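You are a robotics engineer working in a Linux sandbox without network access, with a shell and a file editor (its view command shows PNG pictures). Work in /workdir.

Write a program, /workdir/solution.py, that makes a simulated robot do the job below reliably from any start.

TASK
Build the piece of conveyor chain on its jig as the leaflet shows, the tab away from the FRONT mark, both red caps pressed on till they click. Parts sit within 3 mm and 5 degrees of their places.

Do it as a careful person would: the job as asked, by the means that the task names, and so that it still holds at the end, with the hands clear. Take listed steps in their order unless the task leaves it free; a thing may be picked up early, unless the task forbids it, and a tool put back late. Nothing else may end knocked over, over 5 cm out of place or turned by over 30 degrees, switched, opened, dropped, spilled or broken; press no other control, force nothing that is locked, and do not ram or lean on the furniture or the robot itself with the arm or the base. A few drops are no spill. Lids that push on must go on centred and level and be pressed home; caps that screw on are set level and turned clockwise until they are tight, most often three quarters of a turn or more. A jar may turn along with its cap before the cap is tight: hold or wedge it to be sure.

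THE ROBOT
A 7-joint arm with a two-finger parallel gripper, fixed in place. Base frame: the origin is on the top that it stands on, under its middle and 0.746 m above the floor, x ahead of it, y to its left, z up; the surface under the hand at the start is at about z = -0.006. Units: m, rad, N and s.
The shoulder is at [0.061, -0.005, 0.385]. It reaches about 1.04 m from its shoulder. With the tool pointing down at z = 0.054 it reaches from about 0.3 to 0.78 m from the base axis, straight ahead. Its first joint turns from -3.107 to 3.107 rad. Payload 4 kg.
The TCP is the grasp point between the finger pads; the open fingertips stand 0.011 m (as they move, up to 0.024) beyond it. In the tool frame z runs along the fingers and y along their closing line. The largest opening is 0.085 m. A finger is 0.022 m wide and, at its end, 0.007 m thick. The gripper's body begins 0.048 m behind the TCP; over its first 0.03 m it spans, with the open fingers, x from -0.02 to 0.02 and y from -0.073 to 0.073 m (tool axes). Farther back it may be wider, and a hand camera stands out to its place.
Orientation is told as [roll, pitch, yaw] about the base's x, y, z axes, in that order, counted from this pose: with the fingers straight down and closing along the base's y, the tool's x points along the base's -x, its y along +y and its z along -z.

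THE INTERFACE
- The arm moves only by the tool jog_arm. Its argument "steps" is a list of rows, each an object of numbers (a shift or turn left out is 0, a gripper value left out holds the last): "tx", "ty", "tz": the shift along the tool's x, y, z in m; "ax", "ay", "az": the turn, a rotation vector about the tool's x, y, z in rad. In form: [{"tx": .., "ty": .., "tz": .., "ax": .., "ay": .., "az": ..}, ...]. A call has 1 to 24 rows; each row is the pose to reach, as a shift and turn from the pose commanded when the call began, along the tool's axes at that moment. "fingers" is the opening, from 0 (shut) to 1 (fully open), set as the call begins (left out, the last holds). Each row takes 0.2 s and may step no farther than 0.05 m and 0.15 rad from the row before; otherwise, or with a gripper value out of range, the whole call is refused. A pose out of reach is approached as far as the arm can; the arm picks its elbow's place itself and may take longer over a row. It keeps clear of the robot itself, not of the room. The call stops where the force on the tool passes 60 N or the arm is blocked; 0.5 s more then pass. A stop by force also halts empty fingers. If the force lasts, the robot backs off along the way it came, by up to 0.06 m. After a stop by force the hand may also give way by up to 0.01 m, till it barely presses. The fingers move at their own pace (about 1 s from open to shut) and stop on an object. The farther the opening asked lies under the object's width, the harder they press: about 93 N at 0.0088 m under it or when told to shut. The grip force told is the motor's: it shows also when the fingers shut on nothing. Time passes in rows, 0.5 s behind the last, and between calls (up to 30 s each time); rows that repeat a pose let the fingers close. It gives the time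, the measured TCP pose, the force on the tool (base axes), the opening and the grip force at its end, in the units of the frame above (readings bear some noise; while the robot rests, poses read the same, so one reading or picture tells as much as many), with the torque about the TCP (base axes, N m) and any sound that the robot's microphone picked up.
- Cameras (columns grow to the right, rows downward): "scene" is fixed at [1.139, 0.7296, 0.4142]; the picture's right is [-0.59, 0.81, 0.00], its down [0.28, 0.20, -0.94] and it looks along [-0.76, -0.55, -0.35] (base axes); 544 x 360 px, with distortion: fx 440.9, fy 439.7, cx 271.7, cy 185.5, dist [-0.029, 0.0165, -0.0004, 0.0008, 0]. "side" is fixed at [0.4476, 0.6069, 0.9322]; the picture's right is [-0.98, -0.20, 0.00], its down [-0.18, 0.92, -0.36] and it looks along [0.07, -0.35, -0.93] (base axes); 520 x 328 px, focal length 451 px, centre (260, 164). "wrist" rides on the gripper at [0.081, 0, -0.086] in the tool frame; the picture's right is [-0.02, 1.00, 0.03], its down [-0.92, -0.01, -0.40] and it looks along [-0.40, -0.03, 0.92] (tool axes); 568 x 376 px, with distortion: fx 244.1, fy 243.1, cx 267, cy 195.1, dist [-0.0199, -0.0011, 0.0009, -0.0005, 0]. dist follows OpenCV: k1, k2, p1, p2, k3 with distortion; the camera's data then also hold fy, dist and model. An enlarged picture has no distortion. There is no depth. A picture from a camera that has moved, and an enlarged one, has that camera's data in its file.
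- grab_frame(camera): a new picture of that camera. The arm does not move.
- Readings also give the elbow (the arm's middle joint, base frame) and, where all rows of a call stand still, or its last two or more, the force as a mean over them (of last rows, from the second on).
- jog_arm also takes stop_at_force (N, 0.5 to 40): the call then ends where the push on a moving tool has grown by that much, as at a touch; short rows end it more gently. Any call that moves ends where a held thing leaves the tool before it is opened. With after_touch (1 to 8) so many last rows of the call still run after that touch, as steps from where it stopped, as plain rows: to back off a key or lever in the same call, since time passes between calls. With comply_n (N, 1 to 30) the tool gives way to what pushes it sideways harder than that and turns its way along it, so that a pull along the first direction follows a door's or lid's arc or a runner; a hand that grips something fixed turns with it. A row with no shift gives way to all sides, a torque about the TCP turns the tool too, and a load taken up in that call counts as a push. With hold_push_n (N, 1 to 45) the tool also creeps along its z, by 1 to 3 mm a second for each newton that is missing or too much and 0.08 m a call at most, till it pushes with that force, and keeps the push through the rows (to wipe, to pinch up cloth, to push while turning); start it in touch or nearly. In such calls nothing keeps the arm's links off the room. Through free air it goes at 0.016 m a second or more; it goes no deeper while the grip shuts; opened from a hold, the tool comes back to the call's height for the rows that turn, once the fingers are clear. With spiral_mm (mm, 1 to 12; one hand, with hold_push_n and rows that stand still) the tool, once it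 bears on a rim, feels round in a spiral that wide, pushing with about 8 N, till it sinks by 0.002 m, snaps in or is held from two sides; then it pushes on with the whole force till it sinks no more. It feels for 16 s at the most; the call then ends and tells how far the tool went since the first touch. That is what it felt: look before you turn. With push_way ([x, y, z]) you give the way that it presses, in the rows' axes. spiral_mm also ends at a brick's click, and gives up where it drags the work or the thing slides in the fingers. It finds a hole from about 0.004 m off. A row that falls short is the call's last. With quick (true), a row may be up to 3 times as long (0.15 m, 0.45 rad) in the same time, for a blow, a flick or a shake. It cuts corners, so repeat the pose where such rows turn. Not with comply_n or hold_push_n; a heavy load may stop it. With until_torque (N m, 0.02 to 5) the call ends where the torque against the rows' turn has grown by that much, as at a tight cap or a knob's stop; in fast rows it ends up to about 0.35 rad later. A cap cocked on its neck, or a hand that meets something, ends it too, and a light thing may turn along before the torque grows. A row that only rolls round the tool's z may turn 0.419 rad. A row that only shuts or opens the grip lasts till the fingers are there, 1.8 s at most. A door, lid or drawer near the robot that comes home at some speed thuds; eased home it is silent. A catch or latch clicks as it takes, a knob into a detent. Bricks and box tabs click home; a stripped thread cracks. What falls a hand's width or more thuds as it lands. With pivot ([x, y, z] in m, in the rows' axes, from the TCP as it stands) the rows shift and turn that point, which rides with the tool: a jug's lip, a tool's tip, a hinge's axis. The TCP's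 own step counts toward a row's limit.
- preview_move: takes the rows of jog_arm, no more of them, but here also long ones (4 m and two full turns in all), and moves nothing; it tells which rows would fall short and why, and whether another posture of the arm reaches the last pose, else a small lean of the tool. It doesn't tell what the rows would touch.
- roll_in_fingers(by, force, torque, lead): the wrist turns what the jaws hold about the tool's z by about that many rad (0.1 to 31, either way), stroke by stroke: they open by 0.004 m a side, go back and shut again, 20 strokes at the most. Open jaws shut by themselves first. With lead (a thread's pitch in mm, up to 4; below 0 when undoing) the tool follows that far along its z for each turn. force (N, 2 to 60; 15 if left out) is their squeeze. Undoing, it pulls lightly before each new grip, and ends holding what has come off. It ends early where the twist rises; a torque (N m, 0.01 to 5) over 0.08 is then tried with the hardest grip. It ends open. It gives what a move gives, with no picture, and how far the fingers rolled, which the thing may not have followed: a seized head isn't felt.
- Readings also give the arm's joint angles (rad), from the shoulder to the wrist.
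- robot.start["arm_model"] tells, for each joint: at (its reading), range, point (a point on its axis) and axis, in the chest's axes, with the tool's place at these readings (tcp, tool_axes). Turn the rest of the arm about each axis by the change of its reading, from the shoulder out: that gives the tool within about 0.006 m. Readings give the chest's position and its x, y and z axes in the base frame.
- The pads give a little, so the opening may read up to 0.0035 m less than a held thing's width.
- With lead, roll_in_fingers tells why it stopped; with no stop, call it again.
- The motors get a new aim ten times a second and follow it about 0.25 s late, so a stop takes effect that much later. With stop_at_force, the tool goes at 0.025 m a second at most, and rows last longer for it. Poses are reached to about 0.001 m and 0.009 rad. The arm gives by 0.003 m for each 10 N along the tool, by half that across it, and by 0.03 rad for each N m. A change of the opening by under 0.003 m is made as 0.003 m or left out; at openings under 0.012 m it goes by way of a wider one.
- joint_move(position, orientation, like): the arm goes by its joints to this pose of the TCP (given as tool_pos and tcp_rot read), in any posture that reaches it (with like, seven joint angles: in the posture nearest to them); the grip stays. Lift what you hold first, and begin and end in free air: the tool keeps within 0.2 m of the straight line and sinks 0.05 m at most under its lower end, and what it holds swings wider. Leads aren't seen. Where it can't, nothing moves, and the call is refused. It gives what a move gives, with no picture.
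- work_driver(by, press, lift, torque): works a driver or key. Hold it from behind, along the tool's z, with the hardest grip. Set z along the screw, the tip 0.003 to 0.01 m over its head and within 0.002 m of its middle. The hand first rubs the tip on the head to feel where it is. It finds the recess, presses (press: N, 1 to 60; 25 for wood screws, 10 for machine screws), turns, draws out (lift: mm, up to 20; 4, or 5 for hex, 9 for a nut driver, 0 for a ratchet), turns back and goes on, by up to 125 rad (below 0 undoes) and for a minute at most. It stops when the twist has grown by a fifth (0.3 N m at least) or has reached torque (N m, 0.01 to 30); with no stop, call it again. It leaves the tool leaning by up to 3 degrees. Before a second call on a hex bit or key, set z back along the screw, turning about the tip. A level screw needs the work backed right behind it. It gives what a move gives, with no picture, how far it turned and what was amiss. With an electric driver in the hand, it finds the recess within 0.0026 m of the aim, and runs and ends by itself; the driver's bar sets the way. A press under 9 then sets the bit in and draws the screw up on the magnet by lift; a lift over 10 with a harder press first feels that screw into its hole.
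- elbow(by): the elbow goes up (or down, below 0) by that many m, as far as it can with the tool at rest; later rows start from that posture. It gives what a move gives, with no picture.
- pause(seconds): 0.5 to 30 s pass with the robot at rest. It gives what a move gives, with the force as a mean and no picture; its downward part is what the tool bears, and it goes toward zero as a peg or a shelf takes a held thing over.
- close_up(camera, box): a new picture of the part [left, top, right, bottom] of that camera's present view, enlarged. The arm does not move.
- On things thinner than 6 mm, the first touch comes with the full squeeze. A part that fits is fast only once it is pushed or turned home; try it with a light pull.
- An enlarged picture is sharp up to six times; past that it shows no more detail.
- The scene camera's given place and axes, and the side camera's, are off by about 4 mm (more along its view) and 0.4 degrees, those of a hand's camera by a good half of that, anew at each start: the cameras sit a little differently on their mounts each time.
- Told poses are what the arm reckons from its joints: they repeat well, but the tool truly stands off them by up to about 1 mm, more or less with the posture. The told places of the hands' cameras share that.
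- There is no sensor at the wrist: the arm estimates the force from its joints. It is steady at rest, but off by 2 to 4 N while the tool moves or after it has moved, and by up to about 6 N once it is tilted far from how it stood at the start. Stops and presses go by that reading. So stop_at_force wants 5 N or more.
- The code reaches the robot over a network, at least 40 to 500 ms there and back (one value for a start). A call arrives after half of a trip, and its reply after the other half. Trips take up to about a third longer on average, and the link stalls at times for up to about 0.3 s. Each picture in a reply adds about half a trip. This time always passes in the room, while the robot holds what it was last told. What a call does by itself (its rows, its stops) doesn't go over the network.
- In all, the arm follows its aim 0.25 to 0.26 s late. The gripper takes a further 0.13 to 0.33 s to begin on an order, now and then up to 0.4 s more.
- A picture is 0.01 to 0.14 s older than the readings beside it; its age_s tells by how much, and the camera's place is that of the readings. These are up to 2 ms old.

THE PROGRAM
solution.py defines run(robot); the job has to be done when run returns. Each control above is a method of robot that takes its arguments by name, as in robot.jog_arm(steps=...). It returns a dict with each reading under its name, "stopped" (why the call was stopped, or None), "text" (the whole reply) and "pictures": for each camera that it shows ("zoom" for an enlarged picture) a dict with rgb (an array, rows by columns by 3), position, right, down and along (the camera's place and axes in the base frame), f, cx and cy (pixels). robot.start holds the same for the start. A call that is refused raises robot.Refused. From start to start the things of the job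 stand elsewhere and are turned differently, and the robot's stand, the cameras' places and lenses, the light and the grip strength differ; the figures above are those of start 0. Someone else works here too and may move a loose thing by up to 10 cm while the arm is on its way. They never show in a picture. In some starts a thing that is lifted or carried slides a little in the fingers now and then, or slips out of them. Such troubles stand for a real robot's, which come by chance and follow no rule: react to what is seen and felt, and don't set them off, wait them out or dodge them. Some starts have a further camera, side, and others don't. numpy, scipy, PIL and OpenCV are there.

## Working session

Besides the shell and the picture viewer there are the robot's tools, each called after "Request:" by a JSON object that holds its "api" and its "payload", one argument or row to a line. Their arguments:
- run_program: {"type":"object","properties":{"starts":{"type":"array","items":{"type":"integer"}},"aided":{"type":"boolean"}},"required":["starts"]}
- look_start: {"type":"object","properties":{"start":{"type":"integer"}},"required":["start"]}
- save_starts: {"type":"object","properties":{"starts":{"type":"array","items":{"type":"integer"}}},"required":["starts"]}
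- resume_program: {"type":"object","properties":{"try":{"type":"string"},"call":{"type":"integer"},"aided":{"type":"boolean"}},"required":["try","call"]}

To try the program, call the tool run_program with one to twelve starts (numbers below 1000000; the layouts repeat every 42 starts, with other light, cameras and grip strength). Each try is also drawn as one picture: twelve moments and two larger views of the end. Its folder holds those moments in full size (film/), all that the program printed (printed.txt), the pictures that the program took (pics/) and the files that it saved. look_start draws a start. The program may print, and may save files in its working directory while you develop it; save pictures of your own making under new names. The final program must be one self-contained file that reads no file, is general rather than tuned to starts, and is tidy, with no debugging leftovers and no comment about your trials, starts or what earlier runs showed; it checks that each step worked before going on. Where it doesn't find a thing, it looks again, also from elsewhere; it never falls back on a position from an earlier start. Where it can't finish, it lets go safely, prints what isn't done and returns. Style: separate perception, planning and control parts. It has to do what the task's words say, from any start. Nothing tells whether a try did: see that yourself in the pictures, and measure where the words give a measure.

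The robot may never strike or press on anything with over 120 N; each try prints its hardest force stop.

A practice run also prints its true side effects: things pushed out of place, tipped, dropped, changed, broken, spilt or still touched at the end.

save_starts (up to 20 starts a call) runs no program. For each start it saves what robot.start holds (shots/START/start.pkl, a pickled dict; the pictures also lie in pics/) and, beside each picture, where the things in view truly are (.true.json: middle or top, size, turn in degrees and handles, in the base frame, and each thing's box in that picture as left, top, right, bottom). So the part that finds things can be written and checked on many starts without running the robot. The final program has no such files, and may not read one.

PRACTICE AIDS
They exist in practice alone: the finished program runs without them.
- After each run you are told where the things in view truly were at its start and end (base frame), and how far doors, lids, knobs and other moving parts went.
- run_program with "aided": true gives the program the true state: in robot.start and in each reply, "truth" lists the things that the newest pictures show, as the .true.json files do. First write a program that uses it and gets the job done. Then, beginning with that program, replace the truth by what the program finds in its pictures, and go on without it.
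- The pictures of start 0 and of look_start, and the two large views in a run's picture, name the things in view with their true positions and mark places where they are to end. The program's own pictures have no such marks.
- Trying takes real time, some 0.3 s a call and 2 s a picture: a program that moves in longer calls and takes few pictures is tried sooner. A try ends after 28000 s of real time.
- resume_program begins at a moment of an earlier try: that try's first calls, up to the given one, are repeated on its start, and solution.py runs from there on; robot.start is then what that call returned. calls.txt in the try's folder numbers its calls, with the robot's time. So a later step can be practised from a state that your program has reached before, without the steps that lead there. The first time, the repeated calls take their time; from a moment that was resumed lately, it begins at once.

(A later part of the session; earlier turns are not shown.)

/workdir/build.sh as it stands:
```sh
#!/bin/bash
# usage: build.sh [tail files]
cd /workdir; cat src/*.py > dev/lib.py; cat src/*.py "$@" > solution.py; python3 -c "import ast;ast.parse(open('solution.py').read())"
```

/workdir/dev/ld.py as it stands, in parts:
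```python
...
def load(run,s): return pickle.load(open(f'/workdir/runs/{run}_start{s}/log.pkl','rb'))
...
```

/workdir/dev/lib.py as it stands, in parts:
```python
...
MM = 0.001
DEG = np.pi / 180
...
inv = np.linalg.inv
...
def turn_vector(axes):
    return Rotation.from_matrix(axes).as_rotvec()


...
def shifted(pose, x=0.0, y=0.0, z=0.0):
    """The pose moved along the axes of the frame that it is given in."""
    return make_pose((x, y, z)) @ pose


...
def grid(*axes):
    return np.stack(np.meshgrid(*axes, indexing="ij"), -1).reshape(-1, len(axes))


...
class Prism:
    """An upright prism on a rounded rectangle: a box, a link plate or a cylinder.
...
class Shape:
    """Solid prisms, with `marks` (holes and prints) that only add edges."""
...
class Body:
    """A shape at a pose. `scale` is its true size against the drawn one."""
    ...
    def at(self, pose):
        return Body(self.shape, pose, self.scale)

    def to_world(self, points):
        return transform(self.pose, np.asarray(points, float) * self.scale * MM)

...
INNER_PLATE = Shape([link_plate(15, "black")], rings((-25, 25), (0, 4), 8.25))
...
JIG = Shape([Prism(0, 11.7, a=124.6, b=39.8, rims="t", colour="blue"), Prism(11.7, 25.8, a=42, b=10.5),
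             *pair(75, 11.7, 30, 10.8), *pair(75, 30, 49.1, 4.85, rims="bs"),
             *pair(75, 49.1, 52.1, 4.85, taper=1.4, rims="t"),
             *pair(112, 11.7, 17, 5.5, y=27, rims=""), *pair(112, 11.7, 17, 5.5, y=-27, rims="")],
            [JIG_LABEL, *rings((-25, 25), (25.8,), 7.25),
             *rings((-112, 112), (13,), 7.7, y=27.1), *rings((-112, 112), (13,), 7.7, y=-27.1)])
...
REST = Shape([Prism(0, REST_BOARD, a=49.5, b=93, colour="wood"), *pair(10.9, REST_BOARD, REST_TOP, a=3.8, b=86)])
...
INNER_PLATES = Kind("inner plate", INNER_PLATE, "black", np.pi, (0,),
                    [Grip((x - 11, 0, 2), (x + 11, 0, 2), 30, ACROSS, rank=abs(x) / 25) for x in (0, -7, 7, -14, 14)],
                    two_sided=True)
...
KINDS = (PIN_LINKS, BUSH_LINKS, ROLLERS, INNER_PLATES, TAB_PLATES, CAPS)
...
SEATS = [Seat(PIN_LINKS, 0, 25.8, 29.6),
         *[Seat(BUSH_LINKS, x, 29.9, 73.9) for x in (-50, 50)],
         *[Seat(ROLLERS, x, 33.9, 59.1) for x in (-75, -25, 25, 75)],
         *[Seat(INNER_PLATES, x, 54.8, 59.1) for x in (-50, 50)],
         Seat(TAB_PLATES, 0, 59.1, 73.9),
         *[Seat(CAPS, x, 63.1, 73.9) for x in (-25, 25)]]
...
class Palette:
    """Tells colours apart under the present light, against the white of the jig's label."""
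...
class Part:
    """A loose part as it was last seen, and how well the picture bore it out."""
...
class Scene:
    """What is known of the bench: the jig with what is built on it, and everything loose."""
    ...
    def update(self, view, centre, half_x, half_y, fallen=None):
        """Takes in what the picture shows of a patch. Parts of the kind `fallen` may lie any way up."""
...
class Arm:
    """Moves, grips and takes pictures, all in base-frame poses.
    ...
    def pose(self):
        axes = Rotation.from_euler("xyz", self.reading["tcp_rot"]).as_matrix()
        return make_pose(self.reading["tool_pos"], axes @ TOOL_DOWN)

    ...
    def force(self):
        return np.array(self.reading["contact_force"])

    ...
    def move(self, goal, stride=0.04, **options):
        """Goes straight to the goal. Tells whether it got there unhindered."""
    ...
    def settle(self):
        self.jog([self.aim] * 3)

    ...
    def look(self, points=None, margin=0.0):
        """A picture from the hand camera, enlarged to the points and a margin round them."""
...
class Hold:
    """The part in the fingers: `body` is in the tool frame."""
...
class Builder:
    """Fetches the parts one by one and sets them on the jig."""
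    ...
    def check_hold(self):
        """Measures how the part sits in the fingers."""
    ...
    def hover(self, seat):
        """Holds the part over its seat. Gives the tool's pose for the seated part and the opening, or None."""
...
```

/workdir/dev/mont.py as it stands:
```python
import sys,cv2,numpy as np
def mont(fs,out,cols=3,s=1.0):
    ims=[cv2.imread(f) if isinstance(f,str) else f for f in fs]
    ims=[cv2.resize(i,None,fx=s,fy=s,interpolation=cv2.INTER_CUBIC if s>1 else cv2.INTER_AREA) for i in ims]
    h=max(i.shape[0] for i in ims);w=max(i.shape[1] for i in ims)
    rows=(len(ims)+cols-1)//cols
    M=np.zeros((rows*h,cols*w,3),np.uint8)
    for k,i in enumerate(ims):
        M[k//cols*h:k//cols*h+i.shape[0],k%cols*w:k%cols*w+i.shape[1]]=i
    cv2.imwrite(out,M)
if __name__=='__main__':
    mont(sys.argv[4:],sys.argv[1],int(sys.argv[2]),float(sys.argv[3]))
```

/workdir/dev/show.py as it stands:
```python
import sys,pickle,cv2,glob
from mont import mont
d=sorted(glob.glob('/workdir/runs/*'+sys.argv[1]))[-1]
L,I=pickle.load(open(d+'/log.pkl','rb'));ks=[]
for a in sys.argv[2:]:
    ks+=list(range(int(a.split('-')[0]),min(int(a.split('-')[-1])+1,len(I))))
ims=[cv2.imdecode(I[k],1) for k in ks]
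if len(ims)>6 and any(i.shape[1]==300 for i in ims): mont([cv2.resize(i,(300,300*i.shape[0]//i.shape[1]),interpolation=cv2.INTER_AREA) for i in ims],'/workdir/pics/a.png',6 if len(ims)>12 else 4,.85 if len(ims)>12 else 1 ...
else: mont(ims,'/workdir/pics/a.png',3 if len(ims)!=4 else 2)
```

Request:
{"api": "run_program", "payload": {
  "starts": [0]
}}

```text
start 0: the program ran to its end; ended at 256 s after 118 calls; force stops 0; side effects: none; picture: runs/009_start0/film.png
truly, at the start (base frame, m): pin link middle [0.743, 0.2, 0.021], turned -159.0 degrees; bush link middle [0.743, 0.328, 0.009], turned 51.0 degrees; inner link plate middle [0.256, 0.379, 0.012], turned 169.0 degrees; bush link middle [0.631, 0.298, 0.009], turned 57.0 degrees; inner link plate middle [0.242, 0.317, 0.012], turned -29.0 degrees; chain roller middle [0.325, 0.451, 0.005], turned 121.0 degrees; chain roller middle [0.453, 0.185, 0.005], turned -78.0 degrees; chain roller middle [0.582, 0.459, 0.005], turned 146.0 degrees; chain roller middle [0.378, 0.162, 0.005], turned 40.0 degrees; tab plate middle [0.568, 0.195, 0.006], turned 28.0 degrees; pin cap middle [0.534, 0.323, 0.003], turned -174.0 degrees; pin cap middle [0.476, 0.424, 0.003], turned 123.0 degrees; leaflet middle [0.428, -0.008, 0.124], turned -174.0 degrees; link plate rest middle [0.235, 0.316, 0.002], turned 160.0 degrees
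truly, at the end (base frame, m): pin link middle [0.472, 0.264, 0.043], turned 178.0 degrees; bush link middle [0.421, 0.265, 0.04], turned -1.0 degrees; inner link plate middle [0.256, 0.379, 0.012], turned 169.0 degrees; bush link middle [0.523, 0.262, 0.04], turned -2.0 degrees; inner link plate middle [0.242, 0.317, 0.012], turned -29.0 degrees; chain roller middle [0.325, 0.451, 0.005], turned 121.0 degrees; chain roller middle [0.55, 0.262, 0.039], turned -79.0 degrees; chain roller middle [0.582, 0.459, 0.005], turned 146.0 degrees; chain roller middle [0.378, 0.162, 0.005], turned 40.0 degrees; tab plate middle [0.504, 0.157, 0.006], turned 31.0 degrees; pin cap middle [0.534, 0.323, 0.003], turned -174.0 degrees; pin cap middle [0.476, 0.424, 0.003], turned 123.0 degrees; leaflet middle [0.428, -0.008, 0.124], turned -174.0 degrees; link plate rest middle [0.235, 0.316, 0.002], turned 160.0 degrees
Stopped because limit. Not fitted: roller, roller, roller, inner plate, inner plate, tab plate, cap, cap.
real 215 s
```

```bash
cd /workdir; cat runs/009_start0/trace.txt; cd dev; python3 show.py 009_start0 4-40
```

```text
    jog t=31 {'stop_at_force': 6} lag [0.6, -0.3, 18.1] F [2.0, -2.0, 2.0] open 0.0 stopped in row 12: the force on the tool changed by as much as was ask  
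  update #0 4s  p0.93 b0.89
  update #1 9s  p0.97 b0.89 b0.87 r0.92 r0.89 t0.94 c0.81 c0.76
  update #2 12s  p0.97 b0.89 b0.87 r0.96 r0.94 r0.92 r0.89 i0.94 i0.87 t0.94 c0.88 c0.82
  update #3 12s  p0.97 b0.89 b0.87 r0.96 r0.94 r0.92 r0.89 i1.00 i0.91 t0.94 c0.88 c0.82
== pin link 0  t=48 real 65
  update #4 3s  p0.92 b0.87 b0.77 r0.96 r0.94 r0.92 r0.89 i1.00 i0.91 t0.94 c0.88 c0.82
  pregrasp #5 0.93 [-0.3, -0.5, 0.3] [0.0, 0.0, 0.1]
  grasp at [0.743, 0.2, 0.036] lean 0 twist -1.5 w 61.7 open 75 held [-0.0, 0.0, 38.1] 
  held #6 False 0.97 [0.2, 0.2, -0.4] [-0.1, 0.1, 0.1]
  opening 61.6
  jig #7 0.82 [-0.0, -0.2, 0.2] [0.0, 0.0, 0.0]
  held #8 False 0.95 [0.0, 0.0, -0.0] [-0.0, -0.0, 0.0]
    jog t=110 {'stop_at_force': 10} lag [0.1, -0.1, -0.3] F [1.0, -1.0, -1.0] open 61.6   
    jog t=113 {} lag [-0.1, 0.6, 0.6] F [0.0, -2.0, 4.0] open 61.6   
    jog t=114 {'stop_at_force': 18} lag [-0.2, 0.6, 1.5] F [-1.0, -2.0, 5.0] open 61.6   
  short 0.0
  seated #9 0.96 [0.3, -0.2, 0.3] [-0.2, 0.0, -0.0]
== bush link -50  t=119 real 106
  update #10 5s  b0.89 b0.88 r0.96 r0.94 r0.92 r0.89 i1.00 i0.91 t0.94 c0.86 c0.82
  pregrasp #11 0.88 [-0.3, -0.1, 0.2] [0.0, 0.0, 0.1]
  grasp at [0.631, 0.299, 0.022] lean 0 twist -1.1 w 68.0 open 81 held [0.0, 0.0, 28.7] 
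  held #12 False 0.89 [-0.4, 0.2, 1.0] [-0.0, -0.4, -0.0]
  opening 67.6
  jig #13 0.74 [-0.2, -0.1, 0.0] [0.0, 0.0, -0.1]
  held #14 False 0.94 [-0.1, 0.0, 0.1] [0.0, 0.1, 0.1]
    jog t=154 {'stop_at_force': 10} lag [-0.1, -0.1, 0.1] F [2.0, -2.0, 1.0] open 67.6   
    jog t=156 {} lag [0.0, 0.1, -0.5] F [1.0, -1.0, 1.0] open 67.6   
    jog t=161 {'stop_at_force': 18} lag [-0.1, -0.0, 1.5] F [0.0, -1.0, 5.0] open 67.6   
  short 0.0
  seated #15 0.92 [-0.4, 0.4, 0.1] [-0.2, 0.1, -0.1]
== bush link 50  t=166 real 142
  update #16 1s  b0.89 r0.96 r0.94 r0.92 r0.89 i1.00 i0.91 t0.94 c0.86 c0.82
  pregrasp #17 0.93 [0.2, -0.1, 0.0] [0.0, 0.0, -0.2]
  grasp at [0.725, 0.31, 0.026] lean 10 twist -0.9 w 16.5 open 29 held [3.1, -24.9, 33.8] 
  held #18 False 0.92 [-0.0, 0.2, 0.2] [-0.2, -0.3, 0.5]
  opening 16.4
  jig #19 0.78 [0.4, 0.1, 0.1] [0.0, 0.0, -0.0]
  held #20 False 0.88 [0.0, 0.0, -0.1] [-0.0, 0.0, 0.0]
    jog t=196 {'stop_at_force': 10} lag [-0.0, 0.2, -0.4] F [1.0, -2.0, 1.0] open 16.4   
    jog t=199 {} lag [-0.2, -0.1, 0.2] F [1.0, -1.0, 1.0] open 16.4   
    jog t=203 {'stop_at_force': 18} lag [-0.3, -0.1, 1.6] F [1.0, -2.0, 2.0] open 16.4   
  short 0.1
  seated #21 0.89 [0.1, -0.1, -0.0] [-0.2, 0.1, 0.2]
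== roller -75  t=208 real 174
  update #22 10s  r0.92 r0.89 r0.88 r0.83 i1.00 i0.91 t0.93 c0.86 c0.82
  pregrasp #23 0.88 [-0.2, -0.1, 0.2] [0.0, 0.0, 0.0]
  grasp at [0.452, 0.186, 0.021] lean 0 twist -1.8 w 34.0 open 47 held [-0.0, -0.0, 27.5] 
  held #24 False 0.88 [-0.4, 0.2, 0.5] [0.0, -0.6, -0.0]
  opening 33.6
  jig #25 0.70 [-0.3, -0.1, 0.1] [0.0, 0.0, -0.1]
  held #26 False 0.94 [-0.2, -0.0, 0.2] [-0.0, -0.1, 0.0]
    jog t=244 {'stop_at_force': 10} lag [0.1, -0.4, 0.1] F [1.0, -0.0, 0.0] open 33.6   
    jog t=246 {} lag [0.2, -0.3, -0.0] F [0.0, -1.0, 0.0] open 33.6   
    jog t=249 {'stop_at_force': 18} lag [0.4, 0.1, 1.1] F [-2.0, -1.0, 3.0] open 33.6   
  short -0.4
  seated #27 0.84 [-0.8, 0.1, -0.6] [-0.4, -0.4, 0.0]
== roller -25  t=254 real 214
```

View /workdir/pics/a.png

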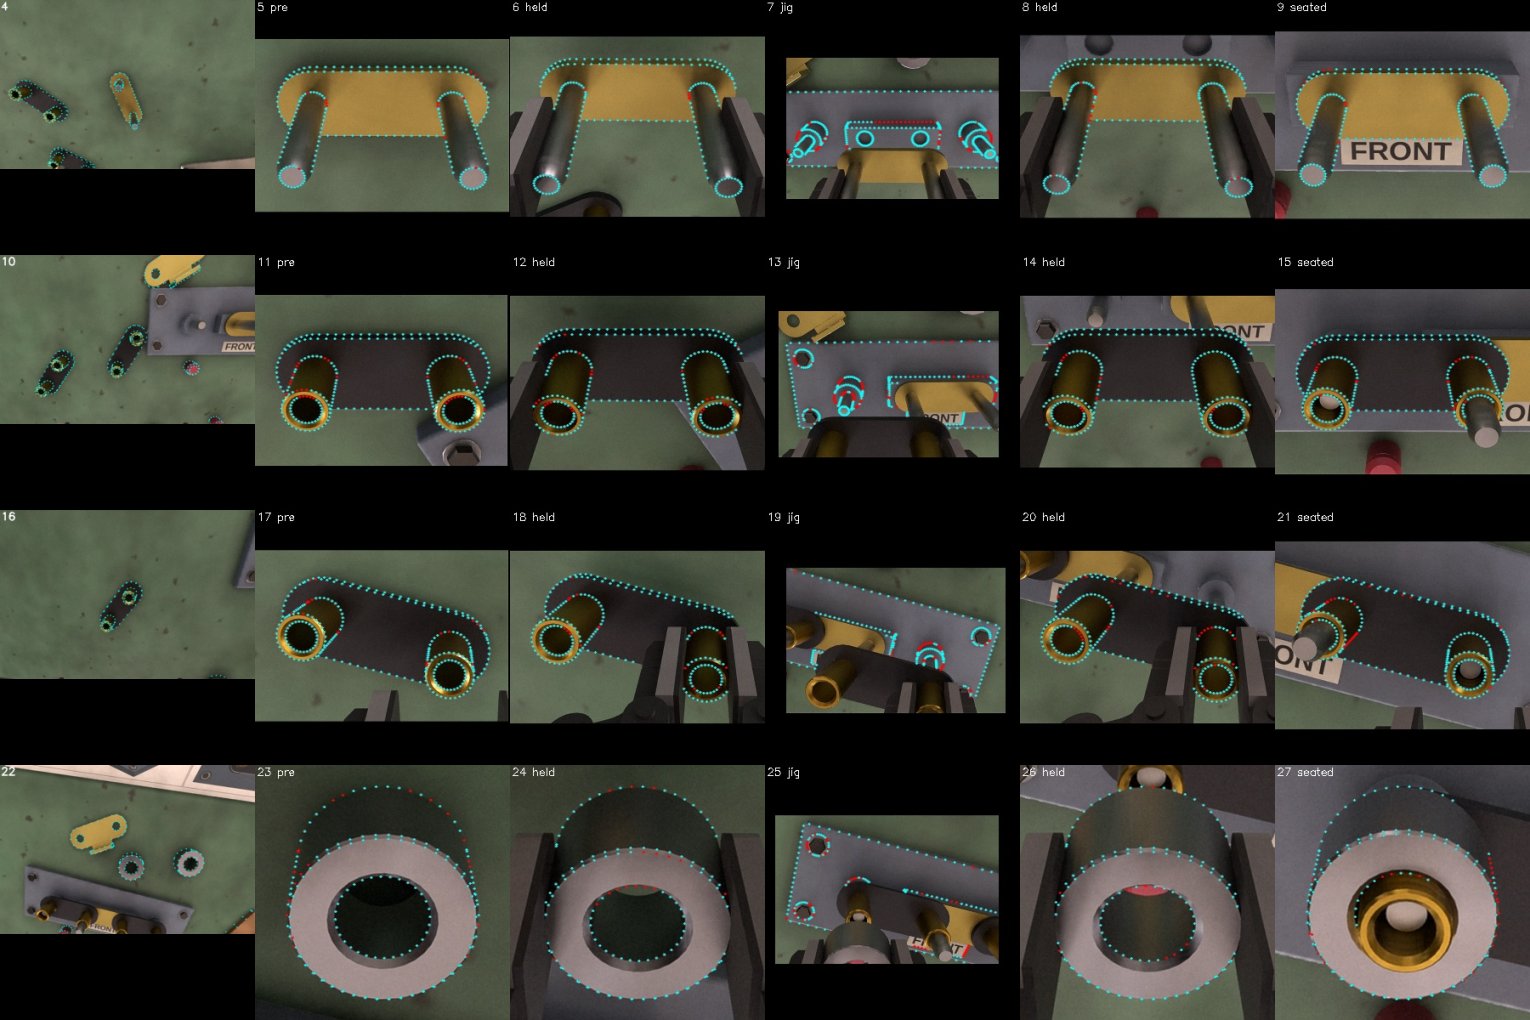

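```bash
cd /workdir; sed -i 's/^_LIMIT=.*/_LIMIT=99/' dev/trace.py; ./build.sh dev/trace.py
```

```text
(no output)
```

Request:
{"api": "run_program", "payload": {
  "starts": [0]
}}

```text
start 0: the program ran to its end; ended at 756 s after 376 calls; force stops 0; side effects: none; picture: runs/010_start0/film.png
truly, at the start (base frame, m): pin link middle [0.743, 0.2, 0.021], turned -159.0 degrees; bush link middle [0.743, 0.328, 0.009], turned 51.0 degrees; inner link plate middle [0.256, 0.379, 0.012], turned 169.0 degrees; bush link middle [0.631, 0.298, 0.009], turned 57.0 degrees; inner link plate middle [0.242, 0.317, 0.012], turned -29.0 degrees; chain roller middle [0.325, 0.451, 0.005], turned 121.0 degrees; chain roller middle [0.453, 0.185, 0.005], turned -78.0 degrees; chain roller middle [0.582, 0.459, 0.005], turned 146.0 degrees; chain roller middle [0.378, 0.162, 0.005], turned 40.0 degrees; tab plate middle [0.568, 0.195, 0.006], turned 28.0 degrees; pin cap middle [0.534, 0.323, 0.003], turned -174.0 degrees; pin cap middle [0.476, 0.424, 0.003], turned 123.0 degrees; leaflet middle [0.428, -0.008, 0.124], turned -174.0 degrees; link plate rest middle [0.235, 0.316, 0.002], turned 160.0 degrees
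truly, at the end (base frame, m): pin link middle [0.472, 0.264, 0.043], turned 178.0 degrees; bush link middle [0.421, 0.265, 0.04], turned -1.0 degrees; inner link plate middle [0.523, 0.262, 0.052], turned 178.0 degrees; bush link middle [0.523, 0.263, 0.04], turned -2.0 degrees; inner link plate middle [0.42, 0.265, 0.052], turned -1.0 degrees; chain roller middle [0.498, 0.263, 0.039], turned 122.0 degrees; chain roller middle [0.549, 0.262, 0.039], turned -79.0 degrees; chain roller middle [0.395, 0.266, 0.039], turned 145.0 degrees; chain roller middle [0.447, 0.265, 0.039], turned 39.0 degrees; tab plate middle [0.472, 0.259, 0.067], turned 178.0 degrees; pin cap middle [0.498, 0.263, 0.068], turned -175.0 degrees; pin cap middle [0.447, 0.265, 0.068], turned 121.0 degrees; leaflet middle [0.428, -0.008, 0.124], turned -174.0 degrees; link plate rest middle [0.235, 0.313, 0.002], turned 160.0 degrees
The chain is built.
real 763 s
```

```bash
cd /workdir; sed -n '/== roller -25/,$p' runs/010_start0/trace.txt | grep -v "stop_at_force': 10"; cd dev; python3 show.py 010_start0 46-80
```

```text
== roller -25  t=254 real 220
  update #28 10s  r0.92 r0.86 r0.83t7 i1.00 i0.94 t0.96 c0.90 c0.80
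  pregrasp #29 0.80 [0.4, -2.0, 3.4] [-6.5, -2.7, -2.4]
  pregrasp #30 0.91 [0.1, -0.1, -0.1] [0.0, 0.0, 0.0]
  grasp at [0.325, 0.451, 0.021] lean 0 twist -2.1 w 34.0 open 47 held [-0.1, 0.0, 27.5] 
  held #31 False 0.94 [-0.5, 0.2, -0.1] [-0.0, -0.3, -0.0]
  opening 33.6
  jig #32 0.77 [-0.3, -0.0, -0.0] [0.0, 0.0, -0.1]
  held #33 False 0.88 [-0.1, 0.0, 0.0] [0.1, -0.0, 0.0]
    jog t=296 {} lag [-0.5, -0.1, 0.2] F [0.0, -1.0, 1.0] open 33.6   
    jog t=300 {'stop_at_force': 18} lag [0.4, -0.1, 1.1] F [0.0, -2.0, 4.0] open 33.6   
  short -0.4
  seated #34 0.87 [-0.7, 0.0, -0.6] [-0.8, -1.0, 0.0]
== roller 25  t=304 real 263
  update #35 5s  r0.92 r0.80 i1.00 i0.94 t0.96 c0.90 c0.80
  pregrasp #36 0.88 [-0.6, 0.2, -0.0] [0.0, 0.0, 0.0]
  grasp at [0.378, 0.162, 0.021] lean 0 twist -1.5 w 34.0 open 47 held [-0.0, 0.0, 27.5] 
  held #37 False 0.90 [-0.7, 0.2, -0.0] [0.1, -0.8, 0.0]
  opening 33.2
  jig #38 0.73 [-0.1, -0.1, 0.0] [0.0, 0.0, -0.0]
  held #39 False 0.90 [-0.1, 0.0, 0.1] [0.0, 0.0, 0.0]
    jog t=340 {} lag [-0.2, 0.1, -0.0] F [1.0, -2.0, 2.0] open 33.2   
    jog t=343 {'stop_at_force': 18} lag [0.1, -0.1, 1.1] F [-1.0, -3.0, 4.0] open 33.2   
  short -0.4
  seated #40 0.81 [-0.6, -0.2, -0.3] [0.1, -0.6, 0.0]
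== roller 75  t=348 real 300
  update #41 4s  r0.83 i1.00 i0.94 t0.96 c0.89 c0.80
  pregrasp #42 0.88 [-0.3, -0.7, -0.1] [0.0, 0.0, 0.0]
  grasp at [0.583, 0.459, 0.021] lean 0 twist -1.0 w 34.0 open 47 held [-0.0, 0.0, 27.5] 
  held #43 False 0.94 [-0.8, 0.2, 0.5] [-0.1, -0.3, 0.0]
  opening 33.6
  jig #44 0.92 [0.4, 0.4, -0.0] [0.0, 0.0, 0.0]
  held #45 False 0.94 [-0.1, 0.0, 0.1] [-0.0, -0.1, 0.0]
    jog t=381 {} lag [-0.5, 0.3, -0.4] F [-0.0, -4.0, 0.0] open 33.6   
    jog t=384 {'stop_at_force': 18} lag [-0.2, -0.3, 1.2] F [-1.0, -3.0, 4.0] open 33.6   
  short -0.3
  seated #46 0.89 [-0.3, -0.2, -0.8] [-0.0, -0.5, 0.0]
== inner plate -50  t=389 real 336
  update #47 15s  i1.00 i0.89 t0.96 c0.89 c0.80
  pregrasp #48 0.95 [0.0, -0.1, 0.0] [0.0, 0.0, -0.0]
  grasp at [0.256, 0.379, 0.033] lean 0 twist -1.3 w 30.9 open 44 held [0.0, 0.0, 23.9] 
  held #49 False 0.96 [-0.6, 0.3, 0.1] [-0.0, -0.2, -0.1]
  opening 30.8
  jig #50 0.81 [0.5, 0.0, -0.0] [0.0, 0.0, -0.0]
  held #51 False 0.92 [-0.0, 0.0, 0.0] [-0.0, -0.1, -0.0]
    jog t=434 {} lag [0.8, 0.5, 4.4] F [0.0, -1.0, 9.0] open 30.8   
    jog t=435 {} lag [-0.3, -0.0, -0.4] F [1.0, -2.0, 0.0] open 30.8   
    jog t=439 {} lag [0.5, 0.3, 4.5] F [0.0, -4.0, 9.0] open 30.8   
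    jog t=440 {} lag [0.1, 0.1, -0.1] F [1.0, -2.0, 1.0] open 30.8   
    jog t=444 {} lag [0.6, 0.4, 4.3] F [-2.0, -3.0, 9.0] open 30.8   
    jog t=445 {} lag [-0.1, -0.5, -0.3] F [-0.0, -1.0, -1.0] open 30.8   
    jog t=448 {} lag [0.5, 0.4, 4.4] F [-0.0, -2.0, 9.0] open 30.8   
    jog t=449 {} lag [-0.0, 0.2, -0.2] F [1.0, -1.0, 0.0] open 30.8   
    jog t=453 {} lag [0.9, 0.2, 4.5] F [-0.0, -2.0, 8.0] open 30.8   
    jog t=454 {} lag [0.0, -0.4, -0.2] F [1.0, -1.0, 1.0] open 30.8   
    jog t=458 {} lag [0.8, 0.0, 4.4] F [0.0, -3.0, 10.0] open 30.8   
    jog t=459 {} lag [0.2, -0.4, -0.1] F [2.0, -1.0, 2.0] open 30.8   
    jog t=462 {} lag [0.7, 0.8, 4.2] F [1.0, -2.0, 9.0] open 30.8   
    jog t=464 {} lag [-0.1, 0.3, -0.2] F [1.0, -2.0, -1.0] open 30.8   
    jog t=467 {} lag [0.0, 0.6, 4.6] F [-0.0, -3.0, 10.0] open 30.8   
    jog t=468 {} lag [0.1, 0.4, -0.2] F [1.0, -2.0, -0.0] open 30.8   
    jog t=472 {} lag [0.3, 0.2, 4.4] F [-1.0, -3.0, 10.0] open 30.8   
    jog t=473 {} lag [0.2, 0.4, -0.1] F [-0.0, -2.0, 0.0] open 30.8   
    jog t=477 {} lag [0.5, 0.6, 4.5] F [-1.0, -3.0, 10.0] open 30.8   
    jog t=478 {} lag [0.4, 0.4, -0.3] F [1.0, -2.0, 1.0] open 30.8   
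    jog t=481 {} lag [0.6, 0.8, 4.5] F [-1.0, -3.0, 9.0] open 30.8   
    jog t=482 {} lag [-0.2, 0.2, -0.2] F [2.0, -3.0, 2.0] open 30.8   
    jog t=486 {} lag [0.8, 0.8, 4.5] F [0.0, -2.0, 10.0] open 30.8   
    jog t=487 {} lag [-0.1, -0.0, -0.3] F [2.0, -2.0, 0.0] open 30.8   
    jog t=491 {} lag [0.8, 0.3, 4.5] F [0.0, -2.0, 9.0] open 30.8   
    jog t=492 {} lag [-0.1, -0.4, -0.2] F [1.0, -2.0, 1.0] open 30.8   
    jog t=496 {} lag [0.4, 0.1, 0.3] F [2.0, 0.0, 1.0] open 30.8   
    jog t=497 {'stop_at_force': 18} lag [0.6, 0.1, 1.3] F [1.0, -1.0, 4.0] open 30.8   
  short -0.2
  seated #52 0.87 [0.5, 0.5, 0.5] [0.1, 0.7, 0.2]
== inner plate 50  t=502 real 453
  update #53 15s  i0.98 t0.96 c0.89 c0.80
  pregrasp #54 0.95 [-0.3, -0.0, 0.2] [0.0, 0.0, -0.1]
  grasp at [0.241, 0.316, 0.033] lean 0 twist -1.6 w 30.9 open 44 held [-0.0, -0.0, 23.9] 
  held #55 False 0.96 [0.5, 0.3, 0.4] [-0.0, -0.0, -0.2]
  opening 30.8
  jig #56 1.00 [-0.1, 0.2, 0.0] [0.0, 0.0, -0.0]
  held #57 False 0.93 [-0.0, -0.0, 0.1] [0.0, -0.1, -0.0]
    jog t=547 {} lag [0.2, 0.7, 4.3] F [-1.0, -3.0, 12.0] open 30.8   
    jog t=549 {} lag [0.0, 0.1, 0.3] F [2.0, -1.0, 1.0] open 30.8   
    jog t=552 {} lag [0.6, 0.4, 4.5] F [-0.0, -2.0, 10.0] open 30.8   
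    jog t=553 {} lag [-0.2, -0.1, -0.2] F [0.0, -2.0, -2.0] open 30.8   
    jog t=557 {} lag [0.8, 0.6, 4.5] F [1.0, -2.0, 10.0] open 30.8   
    jog t=558 {} lag [0.1, -0.0, -0.1] F [3.0, -2.0, 1.0] open 30.8   
    jog t=562 {} lag [0.1, 0.6, 4.5] F [-2.0, -4.0, 9.0] open 30.8   
    jog t=563 {} lag [-0.3, 0.3, 0.5] F [1.0, -2.0, 1.0] open 30.8   
    jog t=566 {} lag [0.9, 0.4, 4.3] F [-1.0, -3.0, 11.0] open 30.8   
    jog t=567 {} lag [0.1, -0.4, 0.1] F [-0.0, 0.0, 0.0] open 30.8   
    jog t=571 {} lag [0.5, 0.2, 0.5] F [-1.0, -2.0, 1.0] open 30.8   
    jog t=572 {'stop_at_force': 18} lag [0.7, 0.3, 1.3] F [-1.0, -2.0, 3.0] open 30.8   
  short -0.2
  seated #58 0.88 [0.0, 0.2, -0.4] [-0.1, 0.1, -0.1]
== tab plate 0  t=577 real 528
  update #59 11s  t0.92 c0.89 c0.83
  pregrasp #60 0.97 [0.0, -0.4, 0.4] [0.0, 0.0, -0.1]
  grasp at [0.56, 0.21, 0.034] lean 0 twist -1.5 w 28.6 open 42 held [20.6, 0.0, 40.3] 
  held #61 False 0.99 [0.0, 0.2, 0.7] [0.0, -0.7, 0.1]
  opening 28.8
  jig #62 0.81 [-0.3, 0.1, -0.0] [0.0, 0.0, -0.0]
  held #63 False 0.97 [-0.0, 0.0, 0.0] [0.1, 0.1, 0.0]
    jog t=620 {} lag [0.3, -0.1, 0.4] F [2.0, -2.0, 2.0] open 28.8   
    jog t=623 {'stop_at_force': 18} lag [0.4, -0.0, 1.5] F [0.0, -2.0, 4.0] open 28.8   
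  short -0.0
  seated #64 0.94 [-0.3, -0.4, -0.1] [0.3, -0.2, -0.4]
== cap -25  t=628 real 581
  update #65 10s  c0.95 c0.91
  pregrasp #66 0.99 [-0.0, -0.2, 0.0] [0.0, 0.0, 0.0]
  grasp at [0.534, 0.324, 0.022] lean 0 twist 1.0 w 17.5 open 31 held [-0.0, 0.0, 28.2] 
  held #67 False 0.97 [-0.9, 0.2, 0.1] [-0.0, -0.4, -0.0]
  opening 17.2
  jig #68 0.81 [-0.2, 0.1, -0.1] [0.0, 0.0, 0.0]
  held #69 False 1.00 [-0.2, 0.0, 0.3] [-0.0, -0.0, -0.0]
    jog t=666 {} lag [0.4, -0.4, 0.0] F [2.0, -3.0, 4.0] open 17.2   
    jog t=668 {'stop_at_force': 18} lag [0.7, -0.4, 2.7] F [-0.0, -2.0, 6.0] open 17.2   
  short 1.2
    jog t=671 {'hold_push_n': 20} lag [0.5, -0.7, 1.9] F [-3.0, -6.0, 20.0] open 17.2  ['heard: snap'] 
    jog t=673 {'hold_push_n': 32} lag [0.1, 0.1, 0.0] F [-8.0, -9.0, 33.0] open 17.2   
    jog t=675 {'hold_push_n': 44} lag [0.0, 0.1, 0.0] F [-11.0, -11.0, 45.0] open 17.2   
    jog t=676 {} lag [0.0, 0.0, 0.0] F [-11.0, -11.0, 44.0] open 17.2   
    jog t=681 {} lag [0.3, 0.4, -22.6] F [0.0, -1.0, 0.0] open 27.2   
    jog t=689 {'hold_push_n': 20} lag [-0.2, 0.4, 0.2] F [-6.0, -4.0, 20.0] open 0.0   
    jog t=692 {'hold_push_n': 32} lag [0.3, 0.3, -0.2] F [-9.0, -5.0, 32.0] open 0.0   
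    jog t=694 {'hold_push_n': 44} lag [0.2, 0.2, -0.2] F [-13.0, -8.0, 45.0] open 0.0   
    jog t=696 {} lag [-0.8, -1.2, -22.8] F [1.0, -0.0, -1.0] open 0.0   
  seated #70 0.98 [-0.3, -0.1, 0.1] [0.1, -0.1, -0.0]
== cap 25  t=696 real 682
  update #71 0s  c0.88
  pregrasp #72 0.98 [0.2, -0.0, 0.0] [0.0, 0.0, 0.0]
  grasp at [0.476, 0.424, 0.022] lean 0 twist 0.8 w 17.5 open 31 held [0.0, -0.0, 28.2] 
  held #73 False 0.97 [-0.7, 0.2, -0.2] [-0.0, -0.2, -0.0]
  opening 17.2
  jig #74 0.82 [0.1, 0.2, -0.2] [0.0, 0.0, -0.1]
  held #75 False 0.99 [0.0, 0.0, -0.1] [0.0, -0.2, 0.0]
    jog t=724 {} lag [0.4, -0.6, 0.1] F [-1.0, -2.0, 3.0] open 17.2   
    jog t=726 {'stop_at_force': 18} lag [0.6, -0.6, 2.6] F [-1.0, -3.0, 10.0] open 17.2   
  short 1.1
    jog t=728 {'hold_push_n': 20} lag [0.5, -0.6, 1.7] F [-2.0, -6.0, 20.0] open 17.2  ['heard: snap'] 
    jog t=731 {'hold_push_n': 32} lag [0.0, 0.1, -0.1] F [-5.0, -8.0, 32.0] open 17.2   
    jog t=733 {'hold_push_n': 44} lag [0.0, 0.1, 0.0] F [-8.0, -10.0, 45.0] open 17.2   
    jog t=734 {} lag [0.0, 0.0, 0.0] F [-8.0, -10.0, 45.0] open 17.2   
    jog t=747 {'hold_push_n': 20} lag [0.0, -0.1, 0.2] F [-3.0, -5.0, 19.0] open 0.0   
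    jog t=749 {'hold_push_n': 32} lag [0.2, 0.2, -0.1] F [-6.0, -6.0, 32.0] open 0.0   
    jog t=752 {'hold_push_n': 44} lag [0.1, 0.1, -0.2] F [-9.0, -8.0, 45.0] open 0.0   
  seated #76 0.98 [0.0, -0.1, 0.0] [0.2, -0.0, 0.0]
```

View /workdir/pics/a.png

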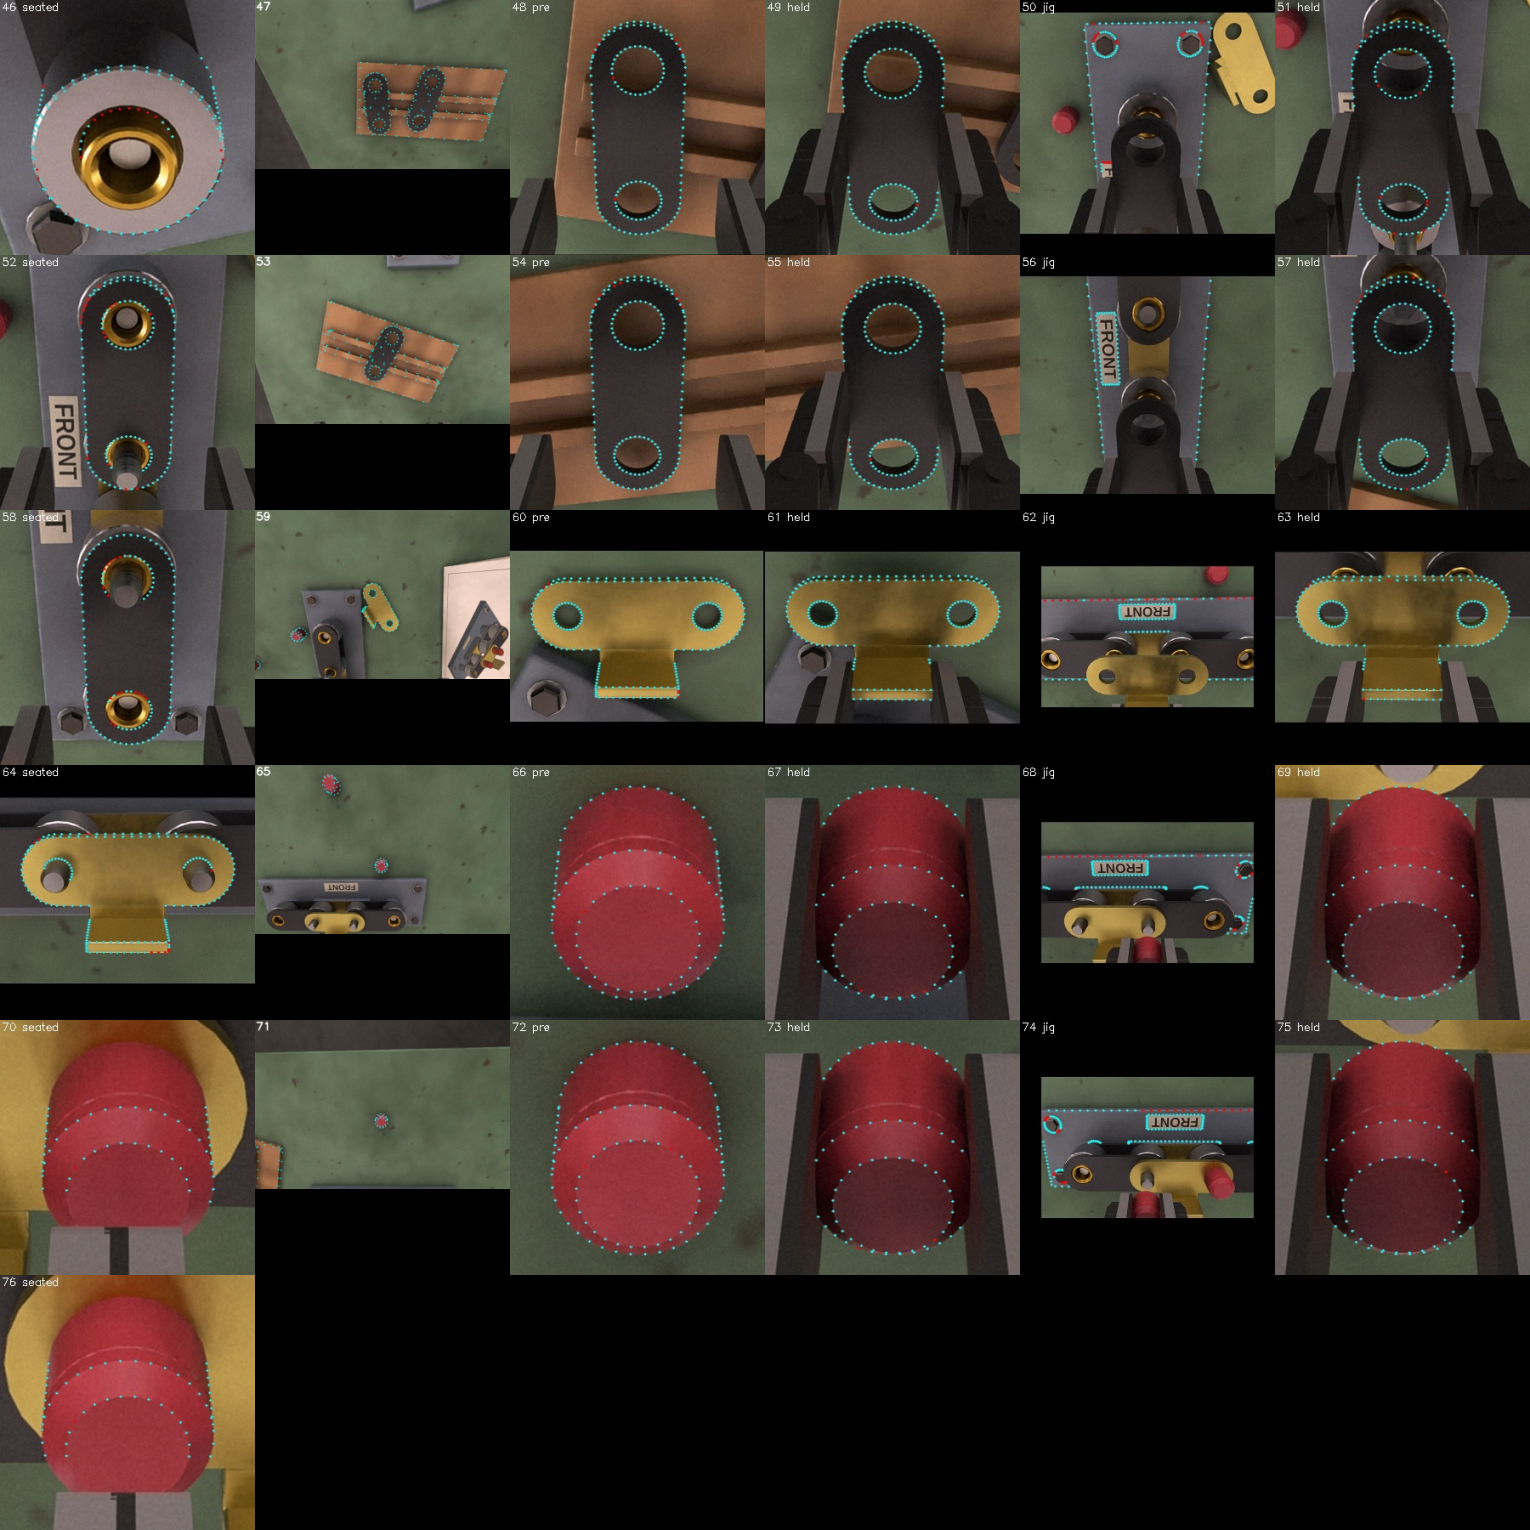

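```bash
cd /workdir; grep -nE "t ?=? ?4[23][0-9]" runs/010_start0/calls.txt | cut -c1-200 | head -20; head -3 runs/010_start0/calls.txt | cut -c1-200
cat > dev/state.py <<'E'
import pickle,glob,sys,numpy as np,base64
# usage: state.py run n  -> prints code that restores arm/scene from the log entry with picture number n
L,I=pickle.load(open(glob.glob('/workdir/runs/*'+sys.argv[1])[-1]+'/log.pkl','rb'))
e=dict([x for x in L if x['n']==int(sys.argv[2])][0]);del e['png']
print('''
import base64
_E=_pk.loads(base64.b64decode(%r))
def _restore(robot):
    e=_E
    s0=_pk.loads(base64.b64decode(%r))
    robot.start.setdefault('arm_model',s0['arm_model']);robot.start.setdefault('chest position',s0['chest position'])
    if 'tool_pos' not in robot.start: robot.start.update(robot.pause(seconds=.5))
    robot.start['pictures']=robot.grab_frame(camera='wrist')['pictures']
    arm=Arm(robot);arm.mount=inv(e['tool'])@e['pose']
    pal=Palette.__new__(Palette);pal.white,pal.bench_warmth=e['white'],e['warm']
    S=Scene(Body(JIG,e['jig'],e['scale']),pal);S.floor=e['floor'];S.built=[SEATS[k] for k in e['built']]
    S.rest=None if e['rest'] is None else Body(REST,e['rest'])
    S.leaflet=e['leaf'] and Body(Shape([Prism(-170,3,a=e['leaf'][1],b=175,y=175)]),e['leaf'][0])
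    S.loose=[Part(KINDS[k],Body(KINDS[k].shape,p,e['scale']),m) for k,p,m in e['loose']]
    return arm,S,Builder(arm,S)
'''%(base64.b64encode(pickle.dumps(e)).decode(),base64.b64encode(pickle.dumps({k:v for k,v in pickle.load(open('/workdir/shots/0/start.pkl','rb')).items() if k in('arm_model','chest position')})).decode()))
E
```

```text
1 1.9 s jog_arm
2 4.5 s jog_arm
3 4.6 s close_up
```

```bash
cd /workdir; awk '$2>420 && $2<436' runs/010_start0/calls.txt
python3 dev/state.py 010_start0 51 > /tmp/st.py
cat > /tmp/x.py <<'E'
def _run(robot):
    arm,S,B=_restore(robot);seat=SEATS[7]
    B.hold=Hold(INNER_PLATES,Body(INNER_PLATE,inv(_E['tool'])@_E['guess'],S.jig.scale),.0309)
    tool,op=B.hover(seat);tr=4.3*MM*S.jig.scale
    arm.move(shifted(tool,z=tr+.001),.003);arm.settle();print(((arm.pose-tool)[:3,3]/MM).round(2))
    b=B.hold.body.at(arm.pose@B.hold.body.pose)
    for x in (-25,25):
        v=arm.look(b.to_world(grid((x-12,x+12),(-12,12),[0,4])));_IMS.append(cv2.imencode('.jpg',v.rgb[:,:,::-1])[1])
    for o in [(0,0),(-.4,-.4),(-.8,-.8),(-1.2,-1.2),(-1.7,-1.2),(-.8,-.3),(-1.3,-.3),(-1.3,-.8),(-.3,-.8),(-.3,-1.3),(-.8,-1.3),(-1.8,-.7)]:
        a=shifted(tool,o[0]*MM,o[1]*MM)
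        arm.move(shifted(a,z=tr+.001),.002);p=(arm.pose-tool)[:3,3]/MM
        arm.move(shifted(a,z=tr-.003),.001);q=(arm.pose-tool)[:3,3]/MM
        print(o,p.round(2),q.round(2),arm.force.round(),(turn_vector(arm.pose[:3,:3]@tool[:3,:3].T)/DEG).round(2),np.round(arm.reading['wrist_torque'],2))
        arm.move(shifted(a,z=tr+.002),.002)
    B.check_hold();print(_T[-1])
E
./build.sh dev/trace.py /tmp/st.py /tmp/x.py
```

```text
196 420.6 s jog_arm
197 422.6 s jog_arm
198 422.8 s close_up
199 424.2 s jog_arm
200 427.3 s jog_arm
201 427.4 s close_up
202 427.7 s close_up
203 429.1 s jog_arm
204 431.9 s jog_arm
205 434.1 s jog_arm
206 435.3 s jog_arm
```

Request:
{"api": "resume_program", "payload": {
  "try": "010_start0",
  "call": 200
}}

```text
start 0: the program ran to its end; ended at 504 s after 46 calls; force stops 0; side effects: cc cover0 is still touched; picture: runs/011_start0/film.png
truly, at the start (base frame, m): pin link middle [0.743, 0.2, 0.021], turned -159.0 degrees; bush link middle [0.743, 0.328, 0.009], turned 51.0 degrees; inner link plate middle [0.256, 0.379, 0.012], turned 169.0 degrees; bush link middle [0.631, 0.298, 0.009], turned 57.0 degrees; inner link plate middle [0.242, 0.317, 0.012], turned -29.0 degrees; chain roller middle [0.325, 0.451, 0.005], turned 121.0 degrees; chain roller middle [0.453, 0.185, 0.005], turned -78.0 degrees; chain roller middle [0.582, 0.459, 0.005], turned 146.0 degrees; chain roller middle [0.378, 0.162, 0.005], turned 40.0 degrees; tab plate middle [0.568, 0.195, 0.006], turned 28.0 degrees; pin cap middle [0.534, 0.323, 0.003], turned -174.0 degrees; pin cap middle [0.476, 0.424, 0.003], turned 123.0 degrees; leaflet middle [0.428, -0.008, 0.124], turned -174.0 degrees; link plate rest middle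 [0.235, 0.316, 0.002], turned 160.0 degrees
truly, at the end (base frame, m): pin link middle [0.472, 0.264, 0.043], turned 178.0 degrees; bush link middle [0.421, 0.265, 0.04], turned -2.0 degrees; inner link plate middle [0.522, 0.262, 0.058], turned 179.0 degrees; bush link middle [0.523, 0.262, 0.04], turned -1.0 degrees; inner link plate middle [0.241, 0.315, 0.012], turned -29.0 degrees; chain roller middle [0.498, 0.263, 0.039], turned 122.0 degrees; chain roller middle [0.549, 0.261, 0.039], turned -79.0 degrees; chain roller middle [0.396, 0.266, 0.039], turned 145.0 degrees; chain roller middle [0.447, 0.264, 0.039], turned 39.0 degrees; tab plate middle [0.568, 0.195, 0.006], turned 28.0 degrees; pin cap middle [0.534, 0.323, 0.003], turned -174.0 degrees; pin cap middle [0.476, 0.424, 0.003], turned 123.0 degrees; leaflet middle [0.428, -0.008, 0.124], turned -174.0 degrees; link plate rest middle [0.234, 0.313, 0.002], turned 160.0 degrees
[-0.35  0.43  5.27]
(0, 0) [-0.35  0.43  5.27] [-0.05  0.53  4.17] [ 0. -2.  6.] [ 0.01  0.68 -0.28] [0.24 0.08 0.03]
(-0.4, -0.4) [-0.65  0.23  5.67] [-0.35  0.23  4.37] [ 0. -4.  6.] [ 0.12  0.67 -0.28] [ 0.45  0.15 -0.07]
(-0.8, -0.8) [-1.15 -0.37  5.87] [-0.75 -0.37  1.47] [ 2. -1.  0.] [0.11 0.27 0.01] [ 0.23  0.25 -0.01]
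(-1.2, -1.2) [-1.75 -1.07  5.17] [-1.15 -0.67  1.37] [ 4. -2. -1.] [0.16 0.16 0.01] [0.52 0.11 0.02]
(-1.7, -1.2) [-1.75 -0.97  4.97] [-1.25 -0.77  4.37] [ 1. -1.  8.] [0.16 0.16 0.01] [ 0.12  0.2  -0.01]
(-0.8, -0.3) [-1.35 -0.17  5.77] [-0.35  0.23  4.37] [ 0. -4.  7.] [0.11 0.16 0.01] [ 0.51  0.1  -0.02]
(-1.3, -0.3) [-0.95 -0.17  5.37] [-1.55 -0.27  1.57] [-0. -2.  1.] [0.11 0.27 0.01] [ 0.36 -0.06 -0.05]
(-1.3, -0.8) [-1.15 -0.37  5.57] [-1.15 -0.37  1.57] [ 2. -2.  3.] [0.11 0.27 0.01] [ 0.42  0.25 -0.02]
(-0.3, -0.8) [-0.65 -0.47  5.47] [-0.35 -0.27  1.37] [ 1. -1.  0.] [0.11 0.27 0.01] [ 0.21  0.14 -0.08]
(-0.3, -1.3) [ 0.15 -1.07  5.47] [ 0.15 -1.17  4.37] [-1. -3.  6.] [ 0.11  0.16 -0.05] [ 0.25  0.12 -0.02]
(-0.8, -1.3) [-1.05 -0.87  6.07] [-0.85 -0.67  1.97] [ 0. -1.  1.] [0.11 0.27 0.01] [0.16 0.05 0.07]
(-1.8, -0.7) [-2.55 -0.17  6.07] [-1.55  0.13  4.27] [ 0. -3.  6.] [0.11 0.16 0.01] [ 0.43  0.06 -0.02]
  held #4 False 0.88 [-0.0, -0.0, 0.0] [0.0, -0.0, -0.1]
real 78 s
```

```bash
cd /workdir; ls runs | tail -2; head -3 runs/011*/trace.txt; cd dev; python3 show.py 011_start0 2-3
```

```text
010_start0
011_start0
  jig #0 0.83 [-0.6, -0.8, -0.0] [0.0, 0.0, -0.0]
  held #1 False 0.94 [0.0, 0.0, -0.0] [0.0, -0.1, -0.0]
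  held #4 False 0.88 [-0.0, -0.0, 0.0] [0.0, -0.0, -0.1]
```

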